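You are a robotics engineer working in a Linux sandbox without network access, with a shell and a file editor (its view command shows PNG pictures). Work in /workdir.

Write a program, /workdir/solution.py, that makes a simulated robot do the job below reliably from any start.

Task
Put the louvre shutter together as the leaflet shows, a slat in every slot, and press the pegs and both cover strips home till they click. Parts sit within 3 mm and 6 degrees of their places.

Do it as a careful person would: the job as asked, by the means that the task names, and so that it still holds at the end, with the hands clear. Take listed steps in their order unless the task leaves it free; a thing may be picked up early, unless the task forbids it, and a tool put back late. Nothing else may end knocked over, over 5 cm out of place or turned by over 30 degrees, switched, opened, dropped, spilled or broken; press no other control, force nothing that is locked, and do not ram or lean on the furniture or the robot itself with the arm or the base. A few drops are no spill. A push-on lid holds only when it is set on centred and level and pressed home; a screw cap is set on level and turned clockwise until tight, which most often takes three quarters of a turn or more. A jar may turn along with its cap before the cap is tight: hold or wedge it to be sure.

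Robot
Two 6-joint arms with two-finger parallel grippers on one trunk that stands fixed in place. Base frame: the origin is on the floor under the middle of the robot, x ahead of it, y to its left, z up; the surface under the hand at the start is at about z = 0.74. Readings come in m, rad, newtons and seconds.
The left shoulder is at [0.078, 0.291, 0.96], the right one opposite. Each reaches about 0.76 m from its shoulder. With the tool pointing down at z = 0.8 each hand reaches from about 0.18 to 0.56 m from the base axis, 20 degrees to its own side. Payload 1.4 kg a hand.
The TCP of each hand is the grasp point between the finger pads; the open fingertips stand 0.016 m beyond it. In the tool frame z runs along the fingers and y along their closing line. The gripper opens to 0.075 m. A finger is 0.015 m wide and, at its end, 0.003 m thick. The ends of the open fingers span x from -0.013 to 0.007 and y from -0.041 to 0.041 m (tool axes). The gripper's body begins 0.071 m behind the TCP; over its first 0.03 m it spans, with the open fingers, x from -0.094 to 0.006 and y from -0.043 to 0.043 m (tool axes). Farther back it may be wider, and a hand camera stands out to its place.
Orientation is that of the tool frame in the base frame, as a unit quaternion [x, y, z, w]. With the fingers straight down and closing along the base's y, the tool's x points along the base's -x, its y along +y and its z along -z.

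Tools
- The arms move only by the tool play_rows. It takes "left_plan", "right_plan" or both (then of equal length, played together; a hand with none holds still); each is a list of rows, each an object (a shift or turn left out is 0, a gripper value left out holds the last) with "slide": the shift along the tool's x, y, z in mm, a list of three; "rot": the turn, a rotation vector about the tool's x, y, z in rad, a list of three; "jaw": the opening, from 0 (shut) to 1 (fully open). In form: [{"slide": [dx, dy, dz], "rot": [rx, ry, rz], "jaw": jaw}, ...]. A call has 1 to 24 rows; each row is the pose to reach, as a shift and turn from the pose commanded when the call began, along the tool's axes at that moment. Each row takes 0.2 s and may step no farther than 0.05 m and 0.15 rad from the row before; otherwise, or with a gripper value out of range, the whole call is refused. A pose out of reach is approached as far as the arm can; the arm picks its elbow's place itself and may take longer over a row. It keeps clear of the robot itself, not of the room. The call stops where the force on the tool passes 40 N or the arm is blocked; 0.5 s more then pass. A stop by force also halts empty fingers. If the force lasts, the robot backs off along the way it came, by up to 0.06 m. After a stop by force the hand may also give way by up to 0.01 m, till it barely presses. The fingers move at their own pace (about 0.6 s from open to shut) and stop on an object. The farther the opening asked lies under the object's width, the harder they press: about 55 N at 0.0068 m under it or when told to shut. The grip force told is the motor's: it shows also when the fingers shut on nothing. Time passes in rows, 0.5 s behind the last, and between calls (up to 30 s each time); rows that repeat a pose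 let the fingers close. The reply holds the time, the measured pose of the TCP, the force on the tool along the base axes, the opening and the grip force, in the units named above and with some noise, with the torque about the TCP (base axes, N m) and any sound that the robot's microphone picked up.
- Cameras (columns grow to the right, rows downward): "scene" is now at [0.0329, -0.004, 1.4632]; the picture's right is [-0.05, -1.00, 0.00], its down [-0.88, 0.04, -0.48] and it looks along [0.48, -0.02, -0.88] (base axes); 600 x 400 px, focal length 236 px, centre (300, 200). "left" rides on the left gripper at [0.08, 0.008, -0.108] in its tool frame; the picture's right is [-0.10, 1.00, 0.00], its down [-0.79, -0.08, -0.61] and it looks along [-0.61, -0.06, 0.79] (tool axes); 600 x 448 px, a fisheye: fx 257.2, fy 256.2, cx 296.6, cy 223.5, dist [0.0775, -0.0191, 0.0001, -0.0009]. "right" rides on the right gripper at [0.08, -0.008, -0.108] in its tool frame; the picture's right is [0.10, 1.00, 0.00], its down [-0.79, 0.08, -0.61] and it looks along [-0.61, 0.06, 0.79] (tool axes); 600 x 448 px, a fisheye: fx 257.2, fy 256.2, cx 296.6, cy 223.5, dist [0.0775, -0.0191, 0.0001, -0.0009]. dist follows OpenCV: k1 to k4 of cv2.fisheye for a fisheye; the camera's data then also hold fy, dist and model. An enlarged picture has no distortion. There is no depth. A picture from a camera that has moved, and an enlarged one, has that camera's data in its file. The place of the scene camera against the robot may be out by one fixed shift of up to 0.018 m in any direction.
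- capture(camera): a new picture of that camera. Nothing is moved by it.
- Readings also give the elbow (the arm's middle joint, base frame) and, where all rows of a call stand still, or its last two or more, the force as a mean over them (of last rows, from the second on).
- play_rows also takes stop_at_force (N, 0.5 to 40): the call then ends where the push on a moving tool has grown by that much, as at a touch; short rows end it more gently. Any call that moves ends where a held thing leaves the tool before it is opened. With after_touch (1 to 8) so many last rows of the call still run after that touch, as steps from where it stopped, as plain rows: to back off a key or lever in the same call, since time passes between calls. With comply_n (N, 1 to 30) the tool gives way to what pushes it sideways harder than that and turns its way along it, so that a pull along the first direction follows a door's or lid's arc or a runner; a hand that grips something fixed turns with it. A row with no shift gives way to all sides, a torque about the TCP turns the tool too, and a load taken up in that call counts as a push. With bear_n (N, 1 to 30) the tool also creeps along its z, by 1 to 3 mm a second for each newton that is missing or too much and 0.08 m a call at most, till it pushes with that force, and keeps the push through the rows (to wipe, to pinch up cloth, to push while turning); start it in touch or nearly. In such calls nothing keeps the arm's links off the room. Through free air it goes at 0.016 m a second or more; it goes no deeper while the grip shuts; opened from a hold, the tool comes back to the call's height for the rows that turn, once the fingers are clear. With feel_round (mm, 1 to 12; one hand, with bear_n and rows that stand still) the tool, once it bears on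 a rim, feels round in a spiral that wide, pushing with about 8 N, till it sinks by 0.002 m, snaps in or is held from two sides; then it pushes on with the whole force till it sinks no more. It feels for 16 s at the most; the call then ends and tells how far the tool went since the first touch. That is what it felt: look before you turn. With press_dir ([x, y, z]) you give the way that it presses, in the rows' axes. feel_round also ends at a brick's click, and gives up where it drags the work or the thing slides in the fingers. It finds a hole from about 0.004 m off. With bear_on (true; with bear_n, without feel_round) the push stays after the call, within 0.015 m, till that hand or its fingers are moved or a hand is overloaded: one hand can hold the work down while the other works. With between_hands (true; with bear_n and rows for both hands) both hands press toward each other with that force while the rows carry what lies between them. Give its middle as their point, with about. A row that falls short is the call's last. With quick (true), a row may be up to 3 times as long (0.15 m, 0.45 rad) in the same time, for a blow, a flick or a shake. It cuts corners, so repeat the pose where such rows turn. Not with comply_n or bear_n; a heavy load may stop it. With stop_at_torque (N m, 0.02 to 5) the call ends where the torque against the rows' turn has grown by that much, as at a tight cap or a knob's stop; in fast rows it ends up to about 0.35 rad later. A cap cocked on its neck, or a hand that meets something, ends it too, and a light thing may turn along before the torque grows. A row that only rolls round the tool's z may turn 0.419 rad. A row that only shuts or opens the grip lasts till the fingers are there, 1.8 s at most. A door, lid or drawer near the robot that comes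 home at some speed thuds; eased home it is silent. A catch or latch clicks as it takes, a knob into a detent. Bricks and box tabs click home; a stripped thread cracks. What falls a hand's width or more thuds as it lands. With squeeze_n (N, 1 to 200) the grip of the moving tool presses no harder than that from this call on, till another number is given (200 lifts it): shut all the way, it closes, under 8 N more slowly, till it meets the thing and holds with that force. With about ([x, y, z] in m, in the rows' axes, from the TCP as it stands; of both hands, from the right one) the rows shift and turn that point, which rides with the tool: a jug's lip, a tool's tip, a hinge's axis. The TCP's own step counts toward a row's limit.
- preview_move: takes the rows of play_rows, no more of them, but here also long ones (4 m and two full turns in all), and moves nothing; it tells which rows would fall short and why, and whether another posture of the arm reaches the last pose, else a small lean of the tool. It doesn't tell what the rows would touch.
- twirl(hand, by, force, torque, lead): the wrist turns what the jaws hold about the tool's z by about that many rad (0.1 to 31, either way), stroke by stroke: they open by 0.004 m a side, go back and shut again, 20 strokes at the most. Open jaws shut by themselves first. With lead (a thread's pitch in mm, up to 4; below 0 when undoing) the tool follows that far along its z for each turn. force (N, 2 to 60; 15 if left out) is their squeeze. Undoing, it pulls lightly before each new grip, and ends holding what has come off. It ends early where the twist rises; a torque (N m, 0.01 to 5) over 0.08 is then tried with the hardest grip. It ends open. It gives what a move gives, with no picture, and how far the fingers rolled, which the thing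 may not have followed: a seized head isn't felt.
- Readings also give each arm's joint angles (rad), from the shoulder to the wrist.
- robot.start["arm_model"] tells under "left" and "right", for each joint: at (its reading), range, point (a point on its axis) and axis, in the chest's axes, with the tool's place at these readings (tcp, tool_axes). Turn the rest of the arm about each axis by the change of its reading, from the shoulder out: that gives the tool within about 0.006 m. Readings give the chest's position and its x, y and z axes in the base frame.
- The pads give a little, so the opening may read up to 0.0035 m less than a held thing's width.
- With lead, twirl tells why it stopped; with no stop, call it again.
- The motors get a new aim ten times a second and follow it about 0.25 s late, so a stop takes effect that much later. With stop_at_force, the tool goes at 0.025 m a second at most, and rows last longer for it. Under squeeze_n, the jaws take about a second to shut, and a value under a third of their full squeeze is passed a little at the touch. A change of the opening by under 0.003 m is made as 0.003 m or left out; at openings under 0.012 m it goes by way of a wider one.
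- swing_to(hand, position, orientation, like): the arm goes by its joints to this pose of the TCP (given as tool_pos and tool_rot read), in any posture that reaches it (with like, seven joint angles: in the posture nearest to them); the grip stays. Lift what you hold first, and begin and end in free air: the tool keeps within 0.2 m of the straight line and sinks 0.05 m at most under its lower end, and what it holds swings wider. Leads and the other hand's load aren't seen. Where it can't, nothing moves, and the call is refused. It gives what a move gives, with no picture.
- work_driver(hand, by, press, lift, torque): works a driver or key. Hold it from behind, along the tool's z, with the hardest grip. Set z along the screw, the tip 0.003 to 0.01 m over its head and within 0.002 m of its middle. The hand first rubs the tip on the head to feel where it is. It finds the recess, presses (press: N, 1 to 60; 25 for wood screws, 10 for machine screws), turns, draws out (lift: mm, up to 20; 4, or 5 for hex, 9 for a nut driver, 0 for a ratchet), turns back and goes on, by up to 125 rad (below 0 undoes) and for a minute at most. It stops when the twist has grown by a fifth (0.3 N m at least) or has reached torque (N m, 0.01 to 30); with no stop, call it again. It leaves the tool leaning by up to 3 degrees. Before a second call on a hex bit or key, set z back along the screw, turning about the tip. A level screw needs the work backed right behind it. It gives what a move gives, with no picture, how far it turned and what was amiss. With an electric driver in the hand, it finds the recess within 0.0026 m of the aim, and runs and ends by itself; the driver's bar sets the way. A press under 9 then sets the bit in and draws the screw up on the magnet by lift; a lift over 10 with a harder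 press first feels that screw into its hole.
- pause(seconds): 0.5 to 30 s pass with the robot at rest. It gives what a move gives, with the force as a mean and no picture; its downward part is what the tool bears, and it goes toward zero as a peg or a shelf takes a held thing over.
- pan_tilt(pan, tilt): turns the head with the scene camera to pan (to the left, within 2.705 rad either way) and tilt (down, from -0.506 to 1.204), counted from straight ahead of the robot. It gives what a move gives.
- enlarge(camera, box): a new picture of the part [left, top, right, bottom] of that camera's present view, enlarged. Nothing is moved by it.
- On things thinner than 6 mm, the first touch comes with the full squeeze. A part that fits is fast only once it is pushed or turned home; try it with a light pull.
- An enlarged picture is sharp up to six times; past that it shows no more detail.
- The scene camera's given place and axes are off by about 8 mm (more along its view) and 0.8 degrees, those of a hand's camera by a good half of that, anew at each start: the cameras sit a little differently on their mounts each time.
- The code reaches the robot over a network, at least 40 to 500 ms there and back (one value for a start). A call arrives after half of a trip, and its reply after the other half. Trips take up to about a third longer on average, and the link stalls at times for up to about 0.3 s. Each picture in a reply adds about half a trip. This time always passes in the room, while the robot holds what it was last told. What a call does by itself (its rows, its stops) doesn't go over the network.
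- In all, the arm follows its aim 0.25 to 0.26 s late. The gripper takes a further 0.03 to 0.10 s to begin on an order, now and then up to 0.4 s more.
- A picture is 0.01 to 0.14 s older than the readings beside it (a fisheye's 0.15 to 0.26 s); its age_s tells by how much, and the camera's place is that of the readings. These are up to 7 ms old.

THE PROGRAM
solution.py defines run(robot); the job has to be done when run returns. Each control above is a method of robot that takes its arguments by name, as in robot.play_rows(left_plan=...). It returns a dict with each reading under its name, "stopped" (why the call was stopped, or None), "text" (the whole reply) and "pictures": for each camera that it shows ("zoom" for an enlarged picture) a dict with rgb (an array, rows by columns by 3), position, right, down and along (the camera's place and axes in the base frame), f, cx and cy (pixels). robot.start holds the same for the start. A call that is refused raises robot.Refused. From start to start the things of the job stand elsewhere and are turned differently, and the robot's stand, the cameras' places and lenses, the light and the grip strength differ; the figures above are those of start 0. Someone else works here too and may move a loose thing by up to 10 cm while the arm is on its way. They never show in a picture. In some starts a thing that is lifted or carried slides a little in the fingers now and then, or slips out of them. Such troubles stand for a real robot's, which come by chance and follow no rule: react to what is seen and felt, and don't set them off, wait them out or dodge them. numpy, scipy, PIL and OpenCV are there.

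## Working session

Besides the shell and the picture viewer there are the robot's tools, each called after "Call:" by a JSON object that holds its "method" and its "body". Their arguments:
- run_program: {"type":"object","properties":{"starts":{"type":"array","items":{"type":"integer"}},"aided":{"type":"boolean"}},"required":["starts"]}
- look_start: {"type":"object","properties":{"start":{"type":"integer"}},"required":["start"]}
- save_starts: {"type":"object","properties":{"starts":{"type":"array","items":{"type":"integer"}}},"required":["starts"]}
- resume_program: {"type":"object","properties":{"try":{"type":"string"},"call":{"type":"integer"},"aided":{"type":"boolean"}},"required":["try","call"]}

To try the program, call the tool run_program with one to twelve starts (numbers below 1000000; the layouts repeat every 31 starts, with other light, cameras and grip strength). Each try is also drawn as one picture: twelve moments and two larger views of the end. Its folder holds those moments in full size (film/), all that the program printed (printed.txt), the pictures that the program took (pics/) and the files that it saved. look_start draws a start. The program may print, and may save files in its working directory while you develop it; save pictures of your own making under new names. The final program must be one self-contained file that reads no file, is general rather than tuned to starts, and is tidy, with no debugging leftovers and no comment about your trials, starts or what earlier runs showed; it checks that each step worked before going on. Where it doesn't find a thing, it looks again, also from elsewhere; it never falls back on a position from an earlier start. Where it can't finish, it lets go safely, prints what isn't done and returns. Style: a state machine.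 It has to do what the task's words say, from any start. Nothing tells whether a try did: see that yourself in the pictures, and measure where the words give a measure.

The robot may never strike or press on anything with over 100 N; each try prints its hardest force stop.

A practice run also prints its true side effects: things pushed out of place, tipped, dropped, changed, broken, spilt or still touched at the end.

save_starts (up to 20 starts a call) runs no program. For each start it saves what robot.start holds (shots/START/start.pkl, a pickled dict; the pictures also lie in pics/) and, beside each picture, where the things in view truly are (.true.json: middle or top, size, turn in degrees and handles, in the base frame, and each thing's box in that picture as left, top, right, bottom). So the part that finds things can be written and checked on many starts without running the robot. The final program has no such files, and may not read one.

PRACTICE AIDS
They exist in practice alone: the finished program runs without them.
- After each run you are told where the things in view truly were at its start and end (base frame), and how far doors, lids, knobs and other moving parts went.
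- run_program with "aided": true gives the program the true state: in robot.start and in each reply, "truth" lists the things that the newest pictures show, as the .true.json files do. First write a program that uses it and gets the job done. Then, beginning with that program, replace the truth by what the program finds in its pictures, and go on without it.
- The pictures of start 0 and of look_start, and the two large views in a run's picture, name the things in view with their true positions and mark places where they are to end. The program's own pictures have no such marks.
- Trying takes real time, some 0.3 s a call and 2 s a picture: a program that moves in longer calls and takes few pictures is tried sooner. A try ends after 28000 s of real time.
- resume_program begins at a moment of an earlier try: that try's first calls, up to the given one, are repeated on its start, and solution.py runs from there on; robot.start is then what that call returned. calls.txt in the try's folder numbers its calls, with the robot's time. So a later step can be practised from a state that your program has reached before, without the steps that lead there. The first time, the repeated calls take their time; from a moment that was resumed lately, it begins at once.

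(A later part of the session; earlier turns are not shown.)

```bash
cd /workdir && cat src/d_search.py src/e_hand.py src/f_cell.py
```

```text
# ---------------------------------------------------------------- finding things on the bench

CELL = 2 * MM
GRID_ORIGIN, GRID_SIZE = np.array([0.1, -0.7]), (420, 650)
GRID = GRID_ORIGIN + CELL * np.dstack(np.meshgrid(*map(np.arange, GRID_SIZE)))


def top_view(views, z):
    """The pictures laid on the level plane at height z; columns run along x and rows along y."""
    points = np.dstack([GRID, np.full(GRID.shape[:2], z)])
    image, best = np.zeros(points.shape, np.float32), np.zeros(GRID.shape[:2])
    for view in views:
        pixels = view.project(points)
        merit = np.minimum(pixels, view.size - 1 - pixels).min(-1) * view.focal[0] ** 2
        image[merit > best] = sample(view.rgb, pixels)[merit > best]
        best = np.maximum(best, merit)
    return image / np.float32(views[0].level)


def cells(points):
    """Rows and columns of the grid under points."""
    index = np.clip(np.nan_to_num((points[..., :2] - GRID_ORIGIN) / CELL + 0.5), 0, np.array(GRID_SIZE) - 1).astype(int)
    return index[..., 1], index[..., 0]


def outline(points):
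    """The convex outline of points, as a polygon on the grid."""
    return cv2.convexHull(np.int32(np.round((points[:, :2] - GRID_ORIGIN) / CELL)))


def disc(radius):
    size = 2 * round(radius / CELL) + 1
    return cv2.getStructuringElement(cv2.MORPH_ELLIPSE, (size, size))


def woodiness(image):
    """Above 0 for wood, below 0 for the green that covers most of a top view's middle."""
    tint = (image[..., 0] - image[..., 1]) / (image[..., 0] + image[..., 1] + 20)
    middle = (np.abs(GRID - (0.5, -0.12)) < (0.13, 0.25)).all(-1)
    return tint - np.percentile(tint[middle], 30) - 0.055


def find_bars(image, colour, length, width, count, row=(0,)):
    """The best places (merit, x, y, yaw) in a top view for a wooden rectangle, or for a row of them side by side."""
    side = int(np.hypot(*GRID_SIZE))
    value, wood = image @ np.float32(colour), np.clip(woodiness(image) * 30, -1, 1)
    layers = np.dstack([cv2.Sobel(value, -1, 1, 0) / 80, cv2.Sobel(value, -1, 0, 1) / 80, wood])
    long, wide = round(length / CELL), max(1, round(width / CELL))
    found = []
    for yaw in np.linspace(0, np.pi, round(0.6 * long) + 10, endpoint=False):
        back = np.c_[rot((0, 0, yaw))[:2, :2], np.zeros(2)]
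        back[:, 2] = np.array(GRID_SIZE) / 2 - back[:, :2] @ (side / 2, side / 2)
        turned = cv2.warpAffine(cv2.transform(layers, rot((0, 0, -yaw))), back, (side, side),
                                flags=cv2.INTER_LINEAR | cv2.WARP_INVERSE_MAP)
        along, across, wood = cv2.split(np.clip(turned, -1, 1))
        along, across = cv2.blur(along, (1, wide)), cv2.blur(across, (long, 1))
        merit = 3 * cv2.blur(wood, (long, wide)) - 3
        for sign in (1, -1):
            merit += np.roll(cv2.dilate(sign * across, np.ones((3, 1))), sign * wide // 2, 0)
            merit += 0.7 * np.roll(cv2.dilate(sign * along, np.ones((1, 5))), sign * long // 2, 1)
        merit = cv2.GaussianBlur(sum(np.roll(merit, -round(y / CELL), 0) for y in row) / len(row) / 3.4, (0, 0), 0.8)
        for v, u in np.argwhere((merit > 0.4) & (merit >= cv2.dilate(merit, np.ones((9, 9))))):
            found.append((merit[v, u], *(GRID_ORIGIN + CELL * (back @ (u, v, 1))), yaw))
    found, best = np.array(sorted(found, reverse=True)).reshape(-1, 4), []
    while len(found) and len(best) < count:
        best.append(found[0])
        local = (found[:, 1:3] - found[0, 1:3]) @ rot((0, 0, found[0, 3]))[:2, :2]
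        found = found[(np.abs(local[:, 0]) > length / 2) | (np.abs(local[:, 1]) > max(0.8 * width, 18 * MM))]
    return best


class Bench:
    """A map of the bench without the kit: its free top, and what stands on it or beside it."""
    WALL_GAP = 25 * MM

    def __init__(self, views, known):
        image = cv2.GaussianBlur(top_view(views, TABLE), (0, 0), 0.8)
        green = np.uint8((woodiness(image) < 0) & (image[..., 1] > 1.15 * image[..., 2]))
        green = cv2.morphologyEx(cv2.morphologyEx(green, cv2.MORPH_CLOSE, disc(4 * MM)), cv2.MORPH_OPEN, disc(4 * MM))
        x, y = GRID[..., 0], GRID[..., 1]
        rows = np.abs(y[:, 0] + 0.05) < 0.3
        self.front = np.percentile(np.where(green, x, 9).min(1)[rows], 30)
        columns = (x[0] > self.front + 0.02) & (x[0] < 0.9)
        self.left_edge = np.percentile(np.where(green, y, -9).max(0)[columns], 75)
        eye, hidden = views[0].camera.world()[:3, 3], np.zeros_like(green)
        for points in known:
            cv2.fillConvexPoly(hidden, outline(eye + (points - eye) * ((TABLE - eye[2]) / (points - eye)[:, 2:])), 1)
        on_top = (x > self.front) & (y < self.left_edge)
        other = np.uint8(on_top & ((green | cv2.dilate(hidden, disc(6 * MM))) == 0))
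        other = cv2.morphologyEx(other, cv2.MORPH_OPEN, disc(6 * MM))
        tall = cv2.dilate(cv2.morphologyEx(other, cv2.MORPH_OPEN, disc(0.05)), disc(0.03)) & other
        tall = (tall > 0) & (x > 0.55) | (y > self.left_edge + self.WALL_GAP)
        self.to_low, self.to_tall, self.room = (CELL * cv2.distanceTransform(np.uint8(~taken), cv2.DIST_L2, 5)
                                                for taken in (other > 0, tall, (other > 0) | ~on_top))


# ---------------------------------------------------------------- the hands

def tool_down(yaw, position, pitch=0.0):
    """Fingers down, the camera toward the robot at yaw 0; a pitch above 0 lifts the camera."""
    return flat(*position, yaw) @ DOWN @ turn(y=pitch)


class Hand:
    """An arm with its gripper and camera; it takes true poses and works against its joints' friction."""
    FINGERS, PALM, LINKS = {s: finger_shape(s) for s in (-1, 1)}, palm_shape(), link_shapes()
    FRICTION = np.array([5.3, 4.7, 2.0, 3.0, 4.8, 3.5]) * MM
    FLEX = np.array([0.216, 0.054, 0.012, 0.025, 0.127, 0.07])
    BACKLASH = np.array([2.1, 0, 0, 0, 0, 0]) * MM
    MOST_YIELD, ARMS_APART = 0.18, 38 * MM

    def __init__(self, cell, name):
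        self.cell, self.name, self.side = cell, name, SIDE[name]
        start = cell.robot.start
        self.aim = self.motors = self.motors_of(start)
        self.arm = ArmModel(cell.belief, self.side, self.aim)
        self.mount = inv(forward(self.side, self.aim)) @ camera_pose(start['pictures'][name])
        self.camera = Body(cell.belief, self.mount, np.array([5, 5, 5, 8, 8, 8]) * MM, self.arm)
        self.view = View(start['pictures'][name], self.camera)
        self.lag, self.drag, self.backlash = np.zeros((3, 6))
        self.calibrated = self.adrift = False
        self.held = self.way_out = None
        self.rest = inverse(self.side, tool_down(0, (0.19, 0.3 * self.side, 1.0), -0.15))
        self.rest[0] = 0.0 if name == 'left' else -1.0
        self.read(start)

    def motors_of(self, reply):
        """The joint readings, refined by the finer reading of the tool's place."""
        q = np.delete(reply[self.name + '_joint angles'], 2)
        links = chain(self.side, q)
        J = joint_twists(self.side, links, links[-1][:3, 3])[:3]
        return q + J.T @ np.linalg.solve(J @ J.T + 0.01 * np.eye(3), reply[self.name + '_tool_pos'] - links[-1][:3, 3])

    def sense(self, motors):
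        """The links stay behind their motors by backlash, and by flex under the motors' torque."""
        self.backlash = np.clip(self.backlash + 0.8 * (motors - self.motors), -self.BACKLASH, self.BACKLASH)
        self.motors = motors
        self.arm.read(motors - self.FLEX * (self.aim - motors) - self.backlash)

    def read(self, reply):
        self.sense(self.motors_of(reply))
        self.width, self.force = reply[self.name + '_grip_width'], np.array(reply[self.name + '_force'])

    def tool(self):
        return self.arm.world()

    def solids(self):
        """Shapes and poses of everything on this arm that can hide something."""
        T = self.tool()
        return ([(shape, T @ shift(y=s * self.width / 2)) for s, shape in self.FINGERS.items()]
                + [(self.PALM, T)] + [(shape, self.arm.links[i]) for i, shape in self.LINKS.items()])

    def spheres(self, T, q, opening):
        """Centres (N, spheres, 3) and radii of spheres round the hand and the arm, for N poses."""
        local = SPHERES[:, :3] + np.multiply.outer(np.broadcast_to(opening, len(T)), np.outer(SPHERES[:, 4], EY) / 2)
        hand = local @ T[:, :3, :3].transpose(0, 2, 1) + T[:, None, :3, 3]
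        q = q + self.arm.bias(self.arm.load)
        out = np.stack([np.cos(q[:, 0]), -self.side * np.sin(q[:, 0]), 0 * q[:, 0]], -1)
        upper, fore = (out * np.sin(a)[:, None] + EZ * np.cos(a)[:, None]
                       for a in (q[:, 1], q[:, 1] + q[:, 2] - FOREARM_BEND))
        elbow = arm_base(self.side) + 0.02 * out + UPPER_ARM * upper
        arm = np.stack([elbow - 0.09 * upper] + [elbow + FOREARM * fore * k / 3 for k in range(4)], 1)
        return np.concatenate([hand, apply(self.arm.seat(), arm)], 1), np.r_[SPHERES[:, 3], [0.062] * 5]

    def bulk(self, T=None):
        """Centres and radii of spheres that the other arm has to keep out of, now or at another pose."""
        T = self.tool() if T is None else T
        centres, radii = self.spheres(T[None], self.arm.rough_joints(T[None]), self.width)
        load = apply(T @ self.held.T, self.held.shape.hull()) if self.held else np.zeros((0, 3))
        return np.vstack([centres[0], load]), np.r_[radii + self.ARMS_APART, [15 * MM] * len(load)]

    def would_see(self, T, points):
        """The share of some points that the camera has in view, above the gripper, at tool poses (..., 4, 4)."""
        cameras = T @ self.mount
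        pixels = self.view.lens((points - cameras[..., None, :3, 3]) @ cameras[..., :3, :3])
        return (self.view.shows(pixels, 30) & (pixels[..., 1] < 0.68 * self.view.size[1])).mean(-1)

    def play(self, aims, jaw=None, step=35 * MM, hold=1, **options):
        """Runs the motors' aim through joint angles; tells whether it got through unstopped."""
        path = []
        for a, b in zip([self.aim] + list(aims), aims):
            for count in itertools.count(1):
                part = [a + (b - a) * i / count for i in range(count + 1)]
                poses = [forward(self.side, q) for q in part]
                moves = np.array([twist(A, B) for A, B in zip(poses, poses[1:])])
                if norm(moves[:, :3]).max() <= step and norm(moves[:, 3:]).max() <= min(0.14, 8 * step):
                    break
            path += part[1:]
        jaw_row = 2 * len(path) // 3
        path += path[-1:] * hold
        for first in range(0, len(path), 24):
            part, origin = path[first:first + 24], forward(self.side, self.aim)
            moves = [twist(origin, forward(self.side, q)) for q in part]
            rows = [{'slide': (d[:3] / MM).tolist(), 'rot': d[3:].tolist()} for d in moves]
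            if jaw is not None and first <= jaw_row < first + 24:
                rows[jaw_row - first]['jaw'] = float(np.clip(jaw / OPENING, 0, 1))
            reply = self.cell.call('play_rows', **{self.name + '_plan': rows}, **options)
            ended = bool(reply['stopped']) or 'out of reach' in reply['text']
            self.aim = self.aim_shown(reply) if ended else part[-1]
            self.adrift |= ended
            for hand in self.cell.hands:
                hand.read(reply)
            if ended:
                return False
        return True

    def aim_shown(self, reply):
        """Where the motors aim after a call that ended early, by their readings and the force they bear."""
        motors, force = self.motors_of(reply), np.array(reply[self.name + '_force'])
        return motors + self.lag + (self.give(-force) if norm(force) > 4 else self.give(self.weight() * EZ))

    def weight(self):
        return self.held.weight if self.held else 0.0

    def give(self, force):
        """How far the soft joints yield to a force on the tool."""
        return force @ joint_twists(self.side, self.arm.links, self.tool()[:3, 3])[:3] / STIFFNESS * (1 + self.FLEX)

    def drive(self, goals, force=0 * EZ, **how):
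        """Goes through joint readings, aiming ahead for friction and load, and beyond for a push."""
        if self.adrift and norm(self.force) < 4:
            self.aim = self.arm.q + self.lag + self.give(self.weight() * EZ) + self.FRICTION * self.drag
            self.adrift = False
        give, aims = self.give(force + self.weight() * EZ), []
        give *= self.MOST_YIELD / max(np.abs(give).max(), self.MOST_YIELD)
        for goal, last in zip(goals, [self.arm.q] + goals):
            self.drag = np.clip(self.drag + (goal - last) / 0.001, -1, 1)
            aims.append(goal + self.lag + give + self.FRICTION * self.drag)
        return self.play(aims, **how)

    def go(self, goals, learn=0.85, **how):
        """Goes through joint readings in the open, and learns how far the joints stay behind there."""
        if not self.drive(goals, **how):
            raise Setback(f'the {self.name} hand was stopped on its way')
        behind = (goals[-1] - self.arm.q) * (np.abs(self.drag) > 0.9)
        self.lag = np.clip(self.lag + learn * behind, -0.05, 0.05)
        self.adrift |= learn > 0 and np.abs(behind).max() > 0.06

    def straight(self, poses, pace):
        """Joint readings along straight lines through some poses."""
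        goals = []
        for A, B in zip([self.tool()] + list(poses), poses):
            d = twist(A, B)
            count = int(np.ceil(max(norm(d[:3]) / pace, norm(d[3:]) / 0.1, 1)))
            goals += [self.arm.joints_for(between(A, B, (i + 1) / count)) for i in range(count)]
        return goals

    def line(self, *poses, pace=10 * MM, learn=0.5, **how):
        self.go(self.straight(poses, pace), learn, step=pace + 6 * MM, **how)

    def push(self, T, force):
        """Aims so far beyond a pose that the soft joints push with that force when held there."""
        return self.drive([self.arm.joints_for(T)], force, step=8 * MM)

    def relax(self):
        """Takes the push off."""
        self.drag = np.zeros(6)
        self.drive([self.arm.q], step=15 * MM)

    def grip(self, opening, squeeze=200):
        return self.play([self.aim], jaw=opening, hold=2, squeeze_n=squeeze)


# ---------------------------------------------------------------- the robot and what it sees

class Part(Body):
    """A part of the kit or a stand; `seat` is its place in the shutter once it has been put there."""

    def __init__(self, belief, name, shape, grasps=None):
        super().__init__(belief, np.eye(4), np.zeros(6), None, shape, name)
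        self.grasps, self.found, self.seat, self.origin = grasps, False, None, None
        self.weight = 8 * shape.half.prod() * 5000

    def known(self):
        return self.found and (not isinstance(self.parent, Part) or self.parent.known())

    def place(self, parent, T, sigma):
        """Sets its pose in the room, and lets it ride on a parent from now on."""
        self.put(parent, T if parent is None else inv(parent.world()) @ T, sigma)


class Seat:
    """A place in the shutter: a pose on a host stile, the way in, and how far the part goes along it."""

    def __init__(self, name, host, local, way, depth, mouths=()):
        self.name, self.host, self.local, self.way, self.depth = name, host, local, np.array(way), depth * MM
        self.mouths, self.part, self.turn, self.done, self.snaps = np.array(mouths), None, np.eye(4), False, 0

    def direction(self):
        return self.host.world()[:3, :3] @ self.way

    def outside(self, distance):
        """The shift, in the seat's own axes, of a part that still has that far to go."""
        return shift(*-distance * self.way @ self.local[:3, :3])


class Kit:
    """The parts, the stands that they come in, and the seats in the order of the leaflet."""

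    def __init__(self, belief):
        def parts(count, name, shape, grasps, *details):
            grasps = grasps(shape, *details)
            return [Part(belief, name, shape, grasps) for _ in range(count)]

        places = (0, -30, 30, -60, 60, -90, 90, -120, 120)
        self.stiles = [parts(1, 'stile', stile_shape(side), bar_grasps, places, False)[0] for side in (1, -1)]
        self.rails = parts(2, 'rail', rail_shape(), bar_grasps, (0, -20, 20, -40, 40), True)
        self.pegs = parts(4, 'peg', peg_shape(), peg_grasps)
        self.slats = parts(9, 'slat', slat_shape(), slat_grasps)
        self.strips = parts(2, 'strip', strip_shape(), strip_grasps)
        self.holder = Part(belief, 'peg holder', stand_shape((68, 20, 11), solid=True))
        self.rack = Part(belief, 'slat rack', stand_shape((52, 160, 12)))
        self.trestle = Part(belief, 'strip rack', stand_shape((56, 46, 8)))
        self.stock(self.holder, self.pegs, (32, 0, 0), 14.5, (0.4, 0.4, 0.3, 15, 15, 0))
        self.stock(self.rack, self.slats, (0, 33, 0), 16, (1.5, 0.5, 0.2, 20, 2, 8))
        self.stock(self.trestle, self.strips, (0, 57, 0), 13, (1.5, 1.5, 1, 2, 2, 10))
        self.bars = self.stiles + self.rails
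        self.parts = self.bars + self.pegs + self.slats + self.strips + [self.holder, self.rack, self.trestle]
        first, second = self.stiles
        across, slant = turn(z=np.pi / 2), turn(y=SLOT_SLANT)
        self.seats = [Seat('stile', first, np.eye(4), -EZ, 0)]
        ends = (RAIL_X, -RAIL_X)
        self.seats += [Seat('rail', first, shift(x, -STILE_Y) @ across, EY, 26, [(x, 0, 0)]) for x in ends]
        self.seats += [Seat('stile', first, shift(y=-2 * STILE_Y), EY, 26, [(x, -2 * STILE_Y, 0) for x in ends])]
        self.seats += [Seat('peg', stile, shift(x, side * (PEG_Y - STILE_Y), 8 * MM), -EZ, 28.5)
                       for x in ends for stile, side in ((first, 1), (second, -1))]
        self.seats += [Seat('slat', first, shift(x, -STILE_Y, 16 * MM) @ slant @ shift(z=-19.33 * MM) @ across,
                            -slant[:3, 2], 38) for x in SLOT_X]
        self.seats += [Seat('strip', stile, shift(0, side * (PIN_Y - STILE_Y), 21 * MM), -EZ, 10)
                       for stile, side in ((first, 1), (second, -1))]
        self.frame_seats, self.slat_seats = self.seats[:4], self.seats[8:17]

    @staticmethod
    def stock(stand, parts, pitch, height, sigma):
        """Sets parts in a row on their stand; the measures are in mm and mrad."""
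        for k, part in enumerate(parts):
            place = np.array(pitch) * (k - (len(parts) - 1) / 2) + height * EZ
            part.put(stand, shift(*place * MM), np.array(sigma) * MM)
            part.found = True

    def carried_by(self, parent):
        return [part for part in self.parts if part.parent is parent]

    def planned(self, seat):
        """A seat's pose on the first stile, in a true frame."""
        return seat.local if seat.host is self.stiles[0] else self.seats[3].local @ seat.local

    def seat_pose(self, seat, square=True):
        """Where a part belongs, given the frame as it truly lies; the second stile may follow askew rails."""
        first, second = self.stiles
        T = seat.host.world() @ seat.local
        if seat is self.frame_seats[3] and not square:
            tips = [apply(inv(T) @ rail.world(), [(s * 86 * MM, 0, 0) for s in (-1, 1)]) for rail in self.rails]
            return T @ shift(np.mean([ends[ends[:, 1].argmin(), 0] for ends in tips]))
        if seat in self.slat_seats:
            other = second.world() @ shift(y=2 * STILE_Y) @ seat.local
            skew = (inv(first.world()) @ second.world())[0, 3] / (2 * STILE_Y)
            return pose(rot((0, 0, skew)) @ T[:3, :3], (T + other)[:3, 3] / 2)
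        return T

    def to_go(self, seat, part):
        """How far the hindmost end of a part still has to go into a seat."""
        span = {'stile': RAIL_X, 'slat': 60 * MM, 'strip': PIN_X}.get(part.name, 0)
        ends = apply(part.world(), [(s * span, 0, 0) for s in (-1, 1)])
        return ((self.seat_pose(seat)[:3, 3] - ends) @ seat.direction()).max()

    def suiting(self, seat):
        if seat.name == 'stile':
            return [self.stiles[seat is not self.seats[0]]]
        return [part for part in self.parts if part.name == seat.name]

    def layout(self, *without):
        return {part: part.world() for part in self.parts if part.known() and part not in without}


class Cell:
    """The link to the robot, with the belief about its arms, its cameras and the parts."""

    def __init__(self, robot):
        self.robot, self.belief, self.snaps = robot, Belief(), 0
        self.left, self.right = self.hands = [Hand(self, name) for name in SIDE]
        self.kit = Kit(self.belief)
        self.head = self.overview = None

    def other(self, hand):
        return self.left if hand is self.right else self.right

    def call(self, control, **arguments):
        reply = getattr(self.robot, control)(**arguments)
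        self.snaps += len(re.findall('snap|click', str(reply.get('heard'))))
        return reply

    def picture(self, camera, box=None):
        if box is None:
            return self.robot.capture(camera=camera)['pictures'][camera]
        return self.robot.enlarge(camera=camera, box=[int(v) for v in box])['pictures']['zoom']

    def hand_view(self, hand, points=None):
        """The whole picture of a hand's camera, or one enlarged round some points."""
        box = None
        if points is not None:
            pixels = hand.view.project(points)
            span = np.clip(np.ptp(pixels, axis=0).max(), 120, 320)
            low = np.clip((pixels.min(0) + pixels.max(0) - span) / 2, 0, hand.view.size - span)
            box = np.r_[low, low + span]
        picture = self.picture(hand.name, box)
        q = inverse(hand.side, camera_pose(picture) @ inv(hand.mount))
        if np.abs(q - hand.motors).max() < 0.02:
            hand.sense(q)
        return View(picture, hand.camera)

    def scene_view(self, points=None):
        """The whole scene picture, or one enlarged round some points."""
        if points is None:
            picture = self.picture('scene')
            if self.head is None:
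                mount = Body(self.belief, flat(*picture['position'], 0), np.array([0, 0, 12, 14, 14, 0]) * MM)
                self.head = Body(self.belief, inv(mount.T) @ camera_pose(picture), np.zeros(6), mount)
            self.overview = View(picture, self.head)
            return self.overview
        pixels, size = self.overview.project(points), self.overview.size
        span = size * np.clip((np.ptp(pixels, axis=0) / size).max(), 1 / 6, 1)
        low = np.clip((pixels.min(0) + pixels.max(0) - span) / 2, 0, size - span)
        return View(self.picture('scene', np.r_[low, low + span]), self.head)

    def fit(self, view, body):
        pale = ('stile', 'rail', 'strip')
        others = [(part.shape, T, -0.3 * MM, body.name in pale and part.name in pale + ('slat',))
                  for part, T in self.kit.layout(body).items()]
        for hand in self.hands:
            own = view.camera is hand.camera
            others += [(shape, T, 0.7 * MM if own else 6 * MM, False) for shape, T in hand.solids()]
        return Fit(view, body, others).solve()

    def see(self, view, body, least=0.55):
        """Looks for a body near where it is believed to be; tells whether it is there, or None if it is hidden."""
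        fit = self.fit(view, body)
        SEEN.append(f'{body.name}:{fit.score:.2f}/{fit.count}/{norm(fit.offset[:3]) * 1e3:.1f}')  #dbg
        if fit.score >= least:
            fit.accept()
        return fit.score >= least or (None if fit.count < 30 else False)

    def find_fingers(self, hand):
        """Finds how the hand's camera sits, from the outline of the open fingers."""
        jaws = Body(self.belief, np.eye(4), np.zeros(6), hand.arm, open_jaws_shape())
        fit = Fit(self.hand_view(hand, apply(hand.tool(), 1.15 * jaws.shape.edges[:, 0])), jaws, []).solve()
        if fit.score > 0.4:
            fit.accept()
        return fit.score > 0.4
```

```bash
cd /workdir && cat src/g_survey.py src/h_plan.py
```

```text
# ---------------------------------------------------------------- the survey with the scene camera

BAR_Z = TABLE + 16 * MM
ROUGH = on_plane(4 * MM, 0.03)


class Survey:
    """Confirms the parts that are known and searches the bench for the others."""

    def __init__(self, cell):
        self.cell, self.kit = cell, cell.kit
        overview = cell.scene_view()
        self.tiles = [cell.scene_view([(x, y, BAR_Z) for x in (0.2, 0.86) for y in span])
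                      for span in ((-0.1, 0.52), (-0.64, -0.02))]
        self.views = self.tiles + [overview]
        self.confirm()
        self.find_stiles()
        self.find_rails()
        self.find_holder()
        self.find_row(self.kit.rack, (0, 1, 0))
        self.find_row(self.kit.trestle, LIGHT_ON_DARK)
        self.bench = Bench(self.views, [apply(T, block(part.shape.half)) for part, T in self.kit.layout().items()])

    def view_of(self, part):
        points = apply(part.world(), block(part.shape.half))
        return max(self.tiles, key=lambda view: view.shows(view.project(points)).mean())

    def close_view(self, part):
        return self.cell.scene_view(apply(part.world(), block(part.shape.half + 15 * MM)))

    def see(self, part, least=0.5):
        """Looks for a part, or for a stand by the parts in it."""
        if part.shape.pieces:
            return self.cell.see(self.view_of(part), part, least)
        parts = self.kit.carried_by(part)
        if parts and np.mean([self.cell.fit(self.view_of(p), p).score for p in parts[::3] + parts[-1:]]) < least - 0.05:
            return False
        for p in parts:
            self.cell.see(self.view_of(p), p, least - 0.1)
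        return True

    def confirm(self):
        for part in self.kit.carried_by(None):
            if part.found:
                part.doubt(on_plane(2 * MM, 0.01))
                part.found = self.see(part)

    def rectangles(self, z, colour, half, count, **more):
        """Poses of likely tops of things at height z that are not part of a bar that is known."""
        known = [(T, part.shape.half) for part, T in self.kit.layout().items() if part in self.kit.bars]
        found = find_bars(top_view(self.views, z), colour, 2 * half[0], 2 * half[1], count, **more)
        return [flat(x, y, z, yaw) for _, x, y, yaw in found
                if all(box_distance(np.array([x, y, BAR_Z]), *box) > 0 for box in known)]

    def best_of(self, part, poses, least):
        """Puts a part at the pose that fits the picture best."""
        fits = []
        for T in poses:
            part.place(None, T, ROUGH)
            fits.append((self.cell.fit(self.view_of(part), part).score, T))
            if fits[-1][0] > 0.85:
                break
        score, T = max(fits, key=lambda fit: fit[0], default=(0, part.world()))
        part.place(None, T, ROUGH)
        part.found = score > least and self.see(part, least)
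        return part.found

    def end_notch(self, view, T, side):
        """How much more the top is marked at the last slot's notch than at the other end."""
        patch = np.array([(x, -side * y, 16) for x in np.linspace(-3, 3, 5) for y in (12, 14, 16)]) * MM
        marks = []
        for x in (SLOT_X[-1], -SLOT_X[-1]):
            notch, face = (sample(view.rgb[..., 1], view.project(apply(T, patch + (x, side * y, 0)))[None])
                           for y in (0, 20 * MM))
            marks.append(np.abs(notch / np.median(face) - 1).mean())
        return marks[0] - marks[1]

    def find_stiles(self):
        """The two stiles are mirror images; they differ in the end at which the last slot comes out."""
        missing = [stile for stile in self.kit.stiles if not stile.found]
        for T in self.rectangles(BAR_Z + 16 * MM, LIGHT_ON_DARK, missing[0].shape.half, 5) if missing else ():
            probe, side = missing[0], 1 if missing[0] is self.kit.stiles[0] else -1
            fits = []
            for flip in (np.eye(4), HALF_TURN):
                probe.place(None, T @ shift(z=-16 * MM) @ flip, ROUGH)
                fits.append((self.cell.fit(self.view_of(probe), probe).score, probe.world()))
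            if self.best_of(probe, [max(fits, key=lambda fit: fit[0])[1]], 0.55):
                view = self.close_view(probe)
                self.cell.see(view, probe)
                if self.end_notch(view, probe.world(), side) < 0:
                    probe.found = False
                    if len(missing) == 1 or not self.best_of(missing[1], [probe.world() @ HALF_TURN], 0.55):
                        continue
                missing = [stile for stile in missing if not stile.found]
            if not missing:
                break

    def find_rails(self):
        missing = [rail for rail in self.kit.rails if not rail.found]
        poses = self.rectangles(BAR_Z + 16 * MM, LIGHT_ON_DARK, (0.06, 0.018), 14) if missing else []
        for rail in missing:
            if self.best_of(rail, [T @ shift(z=-16 * MM) for T in poses], 0.6):
                poses = [T for T in poses if norm((T - rail.world())[:2, 3]) > 30 * MM]

    def find_holder(self):
        """The holder is told from other blocks by the pegs that stand in it."""
        holder, pegs = self.kit.holder, self.kit.carried_by(self.kit.holder)
        if holder.found:
            return
        poses = self.rectangles(TABLE + 22 * MM, holder.shape.colour, holder.shape.half, 12)
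        for T, flip in itertools.product(poses, (np.eye(4), HALF_TURN)[:1 + (0 < len(pegs) < 4)]):
            holder.place(None, T @ shift(z=-11 * MM) @ flip, ROUGH)
            holder.found = True
            if self.cell.fit(self.view_of(holder), holder).score > 0.45:
                view = self.close_view(holder)
                if self.cell.see(view, holder) and self.standing(view, pegs):
                    return
            holder.found = False

    def standing(self, view, pegs):
        return not pegs or np.mean([self.cell.fit(view, peg).score for peg in pegs]) > 0.4

    def find_row(self, stand, colour):
        """Finds a rack by the parts that lie side by side in it."""
        parts = self.kit.carried_by(stand)
        if stand.found or not parts:
            return
        offsets, half = np.array([part.T[1, 3] for part in parts]), parts[0].shape.half
        top = parts[0].T[2, 3] + half[2]
        for side in (1, -1):
            for T in self.rectangles(TABLE + stand.shape.half[2] + top, colour, half, 3, row=side * offsets):
                stand.place(None, T @ shift(z=-top) @ turn(z=np.pi * (side < 0)), on_plane(2.5 * MM, 0.015))
                stand.found = True
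                stand.found = self.see(stand)
                if stand.found:
                    return


# ---------------------------------------------------------------- planning

TRUNK = [(shift(0.03, 0, 0.818), np.array([0.14, 0.38, 0.048]))] + [
    (shift(0.06, 0.3 * side, 0.9), np.array([0.065, 0.065, 0.05])) for side in (-1, 1)]
LOW_THINGS = TABLE + 50 * MM
FRAME_BOX = shift(y=-STILE_Y - 15 * MM), np.array([160, 118, 16]) * MM
SHUT, ALL_ROUND = 0.0, np.arange(16) * np.pi / 8


def lattice(xs, ys, yaws):
    return np.array([flat(x, y, BAR_Z, yaw) for x, y, yaw in itertools.product(xs, ys, yaws)])


def spread(poses, points):
    """Points (P, 3) placed by many poses (N, 4, 4)."""
    return points @ poses[:, :3, :3].transpose(0, 2, 1) + poses[:, None, :3, 3]


def raised(q, rise, fold=0.0):
    """Joint angles with the upper arm swung back, the elbow folded, and the tool's lean kept."""
    higher = q + rise * np.array([0, -1, fold, 1 - fold, 0, 0])
    return np.clip(higher, np.minimum(q, JOINT_MIN + 0.08), np.maximum(q, JOINT_MAX - 0.08))


class Move:
    """A hand takes a part with one of its grasps and brings it to a pose, which may be that of a seat."""

    def __init__(self, cost, hand, part, grasp, turns, target, seat):
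        self.cost, self.hand, self.part, self.target, self.seat = cost, hand, part, target, seat
        grasps = part.grasps
        self.taken, self.held, self.opening, self.roll = (a[grasp] for a in (grasps.taken, grasps.held,
                                                                             grasps.opening, grasps.roll))
        self.first_turn, self.last_turn = grasps.turns[list(turns)]


class Planner:
    """Rates poses by the room that the joints and the hand have there, and chooses moves by that.

    A layout maps parts to their poses.
    """

    def __init__(self, cell, bench):
        self.cell, self.kit, self.bench = cell, cell.kit, bench
        self.buffers = lattice(np.arange(bench.front + 0.02, 0.62, 0.025), np.arange(-0.5, 0.2, 0.025),
                               np.arange(24) * np.pi / 12)

    def gaps(self, points, layout, avoid=None):
        """How far points are from everything on and round the bench, and from some spheres."""
        at, z = cells(points), points[..., 2]
        gap = np.minimum(np.hypot(self.bench.to_low[at], np.maximum(z - LOW_THINGS, 0)), self.bench.to_tall[at])
        gap = np.minimum(gap, z - TABLE)
        for T, half in TRUNK + [(T, part.shape.half) for part, T in layout.items()]:
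            gap = np.minimum(gap, box_distance(points, T, half))
        if avoid is not None:
            gap = np.minimum(gap, (norm(points[..., None, :] - avoid[0]) - avoid[1]).min(-1))
        return gap

    def clearance(self, hand, T, q, opening, layout, touched=(), avoid=None):
        """The least gap round an arm at N poses; its fingers may be at the touched parts."""
        centres, radii = hand.spheres(T, q, opening)
        gap = self.gaps(centres, {part: U for part, U in layout.items() if part not in touched}, avoid) - radii
        body = radii > 2 * MM
        for part in set(touched) & set(layout):
            gap[:, body] = np.minimum(gap[:, body], box_distance(centres[:, body], layout[part], part.shape.half)
                                      - radii[body] + 4 * MM)
        return gap.min(-1)

    def route(self, hand, goal):
        """The lowest way through joint angles to a goal that keeps clear of everything."""
        start, layout, part = hand.arm.q, self.kit.layout(hand.held), hand.held
        avoid, best = self.cell.other(hand).bulk(), []
        for rise, fold in ((0, 0), (0.15, 0), (0.3, 0.3), (0.5, 0.6), (0.7, 1.2)):
            stops = [raised(start, rise, fold), raised(goal, rise, fold), goal][0 if rise else 2:]
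            q = np.vstack([np.linspace(a, b, 12) for a, b in zip([start] + stops, stops)])
            T = np.array([hand.arm.pose_at(angles) for angles in q])
            gap = self.clearance(hand, T, q, hand.width, layout, avoid=avoid)
            if part:
                gap = np.minimum(gap, self.gaps(spread(T @ part.T, part.shape.hull()), layout, avoid).min(-1))
            ends = np.minimum(norm(T[:, :3, 3] - T[0, :3, 3]) / 5 + min(gap[0], 0),
                              norm(T[:, :3, 3] - T[-1, :3, 3]) / 5 + min(gap[-1], 0))
            best.append(((gap - np.minimum(ends, 22 * MM)).min(), stops))
            if best[-1][0] >= 0:
                break
        print('route', np.round([b[0] for b in best], 3)) if best[-1][0] < 0 else None  #dbg
        return max(best, key=lambda route: route[0])[1]

    def rate(self, hand, T, away, least, layout=None, opening=SHUT, **more):
        """The cost of tool poses (..., 4, 4), each with a second pose that the tool also has to reach."""
        q = hand.arm.rough_joints(T)
        room = np.minimum(leeway(q), leeway(hand.arm.rough_joints(away)) + 0.03)
        cost = np.where(room > least, 0.15 / np.maximum(room, least), np.inf)
        fine = np.isfinite(cost)
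        if layout is not None and fine.any():
            gap = self.clearance(hand, T[fine], q[fine], np.broadcast_to(opening, fine.shape)[fine], layout, **more)
            cost[fine] += np.where(gap > 0, 3 * MM / (np.abs(gap) + 2 * MM), np.inf)
        return cost

    def taking(self, hand, part, T, layout=None):
        """Costs (..., turns, grasps) of taking a part at poses (..., 4, 4)."""
        grasps = part.grasps
        tools = T[..., None, None, :, :] @ grasps.turns[:, None] @ grasps.taken
        return grasps.cost + self.rate(hand, tools, shift(z=30 * MM) @ tools, 0.1, layout, grasps.opening,
                                       touched=[part])

    def placing(self, hand, part, T, seat=None, layout=None, held=None):
        """Costs (..., turns, grasps) of bringing a part to poses (..., 4, 4) on the bench or in a seat."""
        grasps, free = part.grasps, seat is None or not seat.depth
        held = grasps.held if held is None else held
        tools = T[..., None, None, :, :] @ grasps.turns[:, None] @ held
        away = shift(z=30 * MM) @ T if free else T @ seat.outside(seat.depth + 10 * MM)
        away = away[..., None, None, :, :] @ grasps.turns[:, None] @ held
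        touched = [] if part in self.kit.bars else [p for p in layout or () if p.seat]
        cost = self.rate(hand, tools, away, 0.11 if free else 0.13, layout, 2 * part.shape.half[1] + 12 * MM,
                         touched=touched)
        if seat in self.kit.frame_seats[1:3]:
            ready = seat.local @ seat.outside(seat.depth) @ grasps.turns[:, None] @ held
            cost += 1.5 * (1 - hand.would_see(ready, seat.mouths))
        return cost

    def transfer(self, part, layout, target, seat=None):
        """The best move of a part to a pose, if there is one."""
        rest, moves = {p: T for p, T in layout.items() if p is not part}, []
        if part in self.kit.bars and self.crowding(part, target, seat, rest):
            return None
        for hand in self.cell.hands:
            first = self.taking(hand, part, layout[part], layout)
            if np.isfinite(first).any():
                last = self.placing(hand, part, target, seat, rest)
                cost = first.min(0) + last.min(0)
                k = cost.argmin()
                moves.append(Move(cost[k], hand, part, k, (first[:, k].argmin(), last[:, k].argmin()), target, seat))
        for move in moves if seat in self.kit.frame_seats[1:] else ():
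            if np.isfinite(move.cost):
                bulks = [move.hand.bulk(target @ seat.outside(out) @ move.last_turn @ move.held)
                         for out in (0, seat.depth)]
                move.cost += min(self.bracing(self.cell.other(move.hand), seat, rest, bulks)[0], 4) - 1
        return cheapest(moves)

    def fingering(self, hand, T, spots, costs, layout, avoid=None, watched=None, yaws=ALL_ROUND):
        """The cost and the pose of shut fingers on the best of some spots (N, 4, 4) of a part at pose T."""
        leans = np.array([0, -0.25, -0.5, 0.2])
        local = spots[:, None, None] @ [[turn(z=yaw) @ tip_grasp(0, 0, pitch) for pitch in leans] for yaw in yaws]
        cost = self.rate(hand, T @ local, shift(z=30 * MM) @ T @ local, 0.13, layout,
                         touched=[part for part in layout if part.seat], avoid=avoid)
        cost += costs[:, None, None] + 3 * leans ** 2
        if watched is not None:
            cost += 0.6 * (1 - hand.would_see(local, watched))
        return cost.min(), local.reshape(-1, 4, 4)[cost.argmin()]

    def bracing(self, hand, seat, layout, bulks):
        """Where a hand can hold the first stile down while the other, with those bulks, fills a seat."""
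        xs = np.array([-115, -85, -55, -25, 0, 25, 55, 85, 115]) * MM
        toward = np.sign(seat.local[0, 3])
        xs = xs[xs * toward > -60 * MM]
        avoid = np.vstack([bulk[0] for bulk in bulks]), np.concatenate([bulk[1] for bulk in bulks])
        return self.fingering(hand, layout[seat.host], np.array([shift(x, 5 * MM, 16 * MM) for x in xs]),
                              (6 if toward else 12) * np.abs(xs - 0.05 * toward), layout, avoid, seat.mouths)

    def crowding(self, part, target, seat, layout):
        """The loose bars that lie where a bar is to go, or in its way there."""
        poses = [target, target @ seat.outside(seat.depth + 8 * MM)] if seat else [target]
        points = spread(np.array(poses), part.shape.rim())
        return [p for p in self.kit.bars if p in layout and not p.seat
                and box_distance(points, layout[p], p.shape.half).min() < 8 * MM]

    def floor_room(self, points, layout):
        """How far flat things, given as points (N, P, 3), are from all else and from the bench's edge."""
        gap = self.bench.room[cells(points)].min(-1)
        for part, T in layout.items():
            near = gap > 0
            gap[near] = np.minimum(gap[near], box_distance(points[near], T, part.shape.half).min(-1))
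        return gap

    def set_aside(self, part, layout, site):
        """The best move of a bar to a free spot from which it can later be brought to its seat."""
        seat = next(seat for seat in self.kit.frame_seats if part in self.kit.suiting(seat) and not seat.part)
        rest = {p: T for p, T in layout.items() if p is not part}
        points = spread(self.buffers, part.shape.rim())
        room = np.minimum(self.floor_room(points, rest),
                          box_distance(points, site @ FRAME_BOX[0], FRAME_BOX[1]).min(-1))
        spots, room = self.buffers[room > 14 * MM], room[room > 14 * MM]
        if seat is self.kit.frame_seats[-1] and all(rail.seat for rail in self.kit.rails):
            on_rails = [site @ shift(0, y * MM, 32 * MM) for y in (-55, -80, -105)]
            spots, room = np.concatenate([spots, on_rails]), np.r_[room, [14 * MM] * 3]
        there = onward = np.inf
        for hand in self.cell.hands:
            first = self.taking(hand, part, layout[part], layout).min(0)
            last = self.placing(hand, part, site @ seat.local, seat).min(0)
            there = np.minimum(there, self.spot_costs(hand, part, spots, part.grasps.held, first))
            onward = np.minimum(onward, self.spot_costs(hand, part, spots, part.grasps.taken, last + part.grasps.cost))
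        cost, moves = there + np.minimum(onward, 12) + 0.015 / room, []
        for k in np.argsort(cost)[:8]:
            move = self.transfer(part, layout, spots[k]) if np.isfinite(cost[k]) else None
            if move:
                move.cost += min(onward[k], 12) + 0.015 / room[k]
                moves.append(move)
        return cheapest(moves)

    def spot_costs(self, hand, part, spots, tools, costs):
        """For many spots, the cost of the best of the few cheapest grasps, by reach alone."""
        few = np.argsort(costs + np.abs(part.grasps.roll))[:60]
        poses = spots[:, None, None] @ part.grasps.turns[:, None] @ tools[few]
        return (self.rate(hand, poses, shift(z=30 * MM) @ poses, 0.13) + costs[few]).min((1, 2))

    def delivery(self, layout, site, seat):
        target = site @ self.kit.planned(seat)
        return cheapest([self.transfer(part, layout, target, seat) for part in self.kit.suiting(seat)
                         if part in layout and not part.seat])

    def next_move(self, layout, site, seat):
        """The move that fills a seat, or else one that clears the way for it or brings its bar nearer."""
        move = self.delivery(layout, site, seat)
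        if seat not in self.kit.frame_seats or (move and move.cost < 6):
            return move
        loose = [part for part in self.kit.bars if part in layout and not part.seat]
        wanted = [part for part in loose if part in self.kit.suiting(seat)]
        crowd = self.crowding(self.kit.suiting(seat)[0], site @ seat.local, seat, layout)
        inside = [part for part in loose if part not in wanted and box_distance(
            apply(layout[part], part.shape.rim()), site @ FRAME_BOX[0], FRAME_BOX[1]).min() < 10 * MM]
        groups = [wanted] if move else [[p for p in crowd if [p] != wanted], wanted, inside, loose]
        for group, progress in zip(groups, (not move, False, True, False)):
            options = []
            for option in filter(None, (self.set_aside(part, layout, site) for part in group)):
                after = self.delivery({**layout, option.part: option.target}, site, seat)
                if (after and (not move or option.cost + 1 < move.cost)) or progress:
                    options.append(option)
            if options:
                return cheapest(options)
        return move

    def rehearse(self, layout, site):
        """The cost of building the shutter at a site."""
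        layout, cost, seats = dict(layout), 0.0, list(self.kit.seats)
        for _ in range(len(seats) + 6):
            move = seats and self.next_move(layout, site, seats[0])
            if not move:
                break
            layout[move.part], cost = move.target, cost + move.cost + 0.5
            if move.seat:
                move.seat.part, move.part.seat = move.part, seats.pop(0)
        for seat in self.kit.seats:
            if seat.part:
                seat.part.seat = seat.part = None
        return cost + (100 + 5 * len(seats) if seats else 0)

    def site_costs(self, sites, layout):
        """By reach alone, the cost of the outermost seats of each kind at many sites."""
        total = np.zeros(len(sites))
        for number in (16, 8, 18, 17, 4, 5, 6, 7, 0, 1, 2, 3):
            seat, fine = self.kit.seats[number], np.isfinite(total)
            part, cost = self.kit.suiting(seat)[0], np.full(fine.sum(), np.inf)
            for hand in self.cell.hands:
                first = part.grasps.cost
                if part not in self.kit.bars:
                    first = np.min([self.taking(hand, p, layout[p]).min(0) for p in self.kit.suiting(seat)], 0)
                few = np.isfinite(first) & ((part.grasps.roll == 0) | (part not in self.kit.bars))
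                if few.any():
                    last = self.placing(hand, part, sites[fine] @ self.kit.planned(seat), seat,
                                        held=part.grasps.held[few])
                    cost = np.minimum(cost, (last + first[few]).min((1, 2)))
            total[fine] += cost
        return total

    def choose_site(self):
        """The pose of the first stile at which the whole shutter is easiest to build."""
        layout = self.kit.layout()
        sites = lattice(np.arange(self.bench.front + 0.09, 0.6, 0.015), np.arange(-0.3, 0.2, 0.015),
                        np.arange(36) * np.pi / 18) @ shift(y=STILE_Y)
        area = np.array([(x, y, 0) for x in np.linspace(-155, 155, 12) for y in np.linspace(-200, 18, 9)]) * MM
        room = self.floor_room(spread(sites, area), {p: T for p, T in layout.items() if p not in self.kit.bars})
        sites, room = sites[room > 10 * MM], room[room > 10 * MM]
        cost, tried = self.site_costs(sites, layout) + 0.03 / room, []
        while np.isfinite(cost).any() and (len(tried) < 5 or (len(tried) < 12 and min(tried)[0] > 100)):
            k = cost.argmin()
            tried.append((cost[k] + self.rehearse(layout, sites[k]), k))
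            print('site', np.round((sites[k] @ shift(y=-STILE_Y))[:2, 3], 3), round(np.degrees(yaw_of(sites[k]))), round(room[k], 3), round(cost[k], 1), round(tried[-1][0], 1))  #dbg
            cost[norm((sites - sites[k]).reshape(-1, 16) * np.tile((0.1, 0.1, 0, 1), 4)) < 0.045] = np.inf
        if not tried:
            raise Setback('there is no room for the shutter')
        return sites[min(tried)[1]]


def cheapest(moves):
    return min((move for move in moves if move and np.isfinite(move.cost)), key=lambda move: move.cost, default=None)
```

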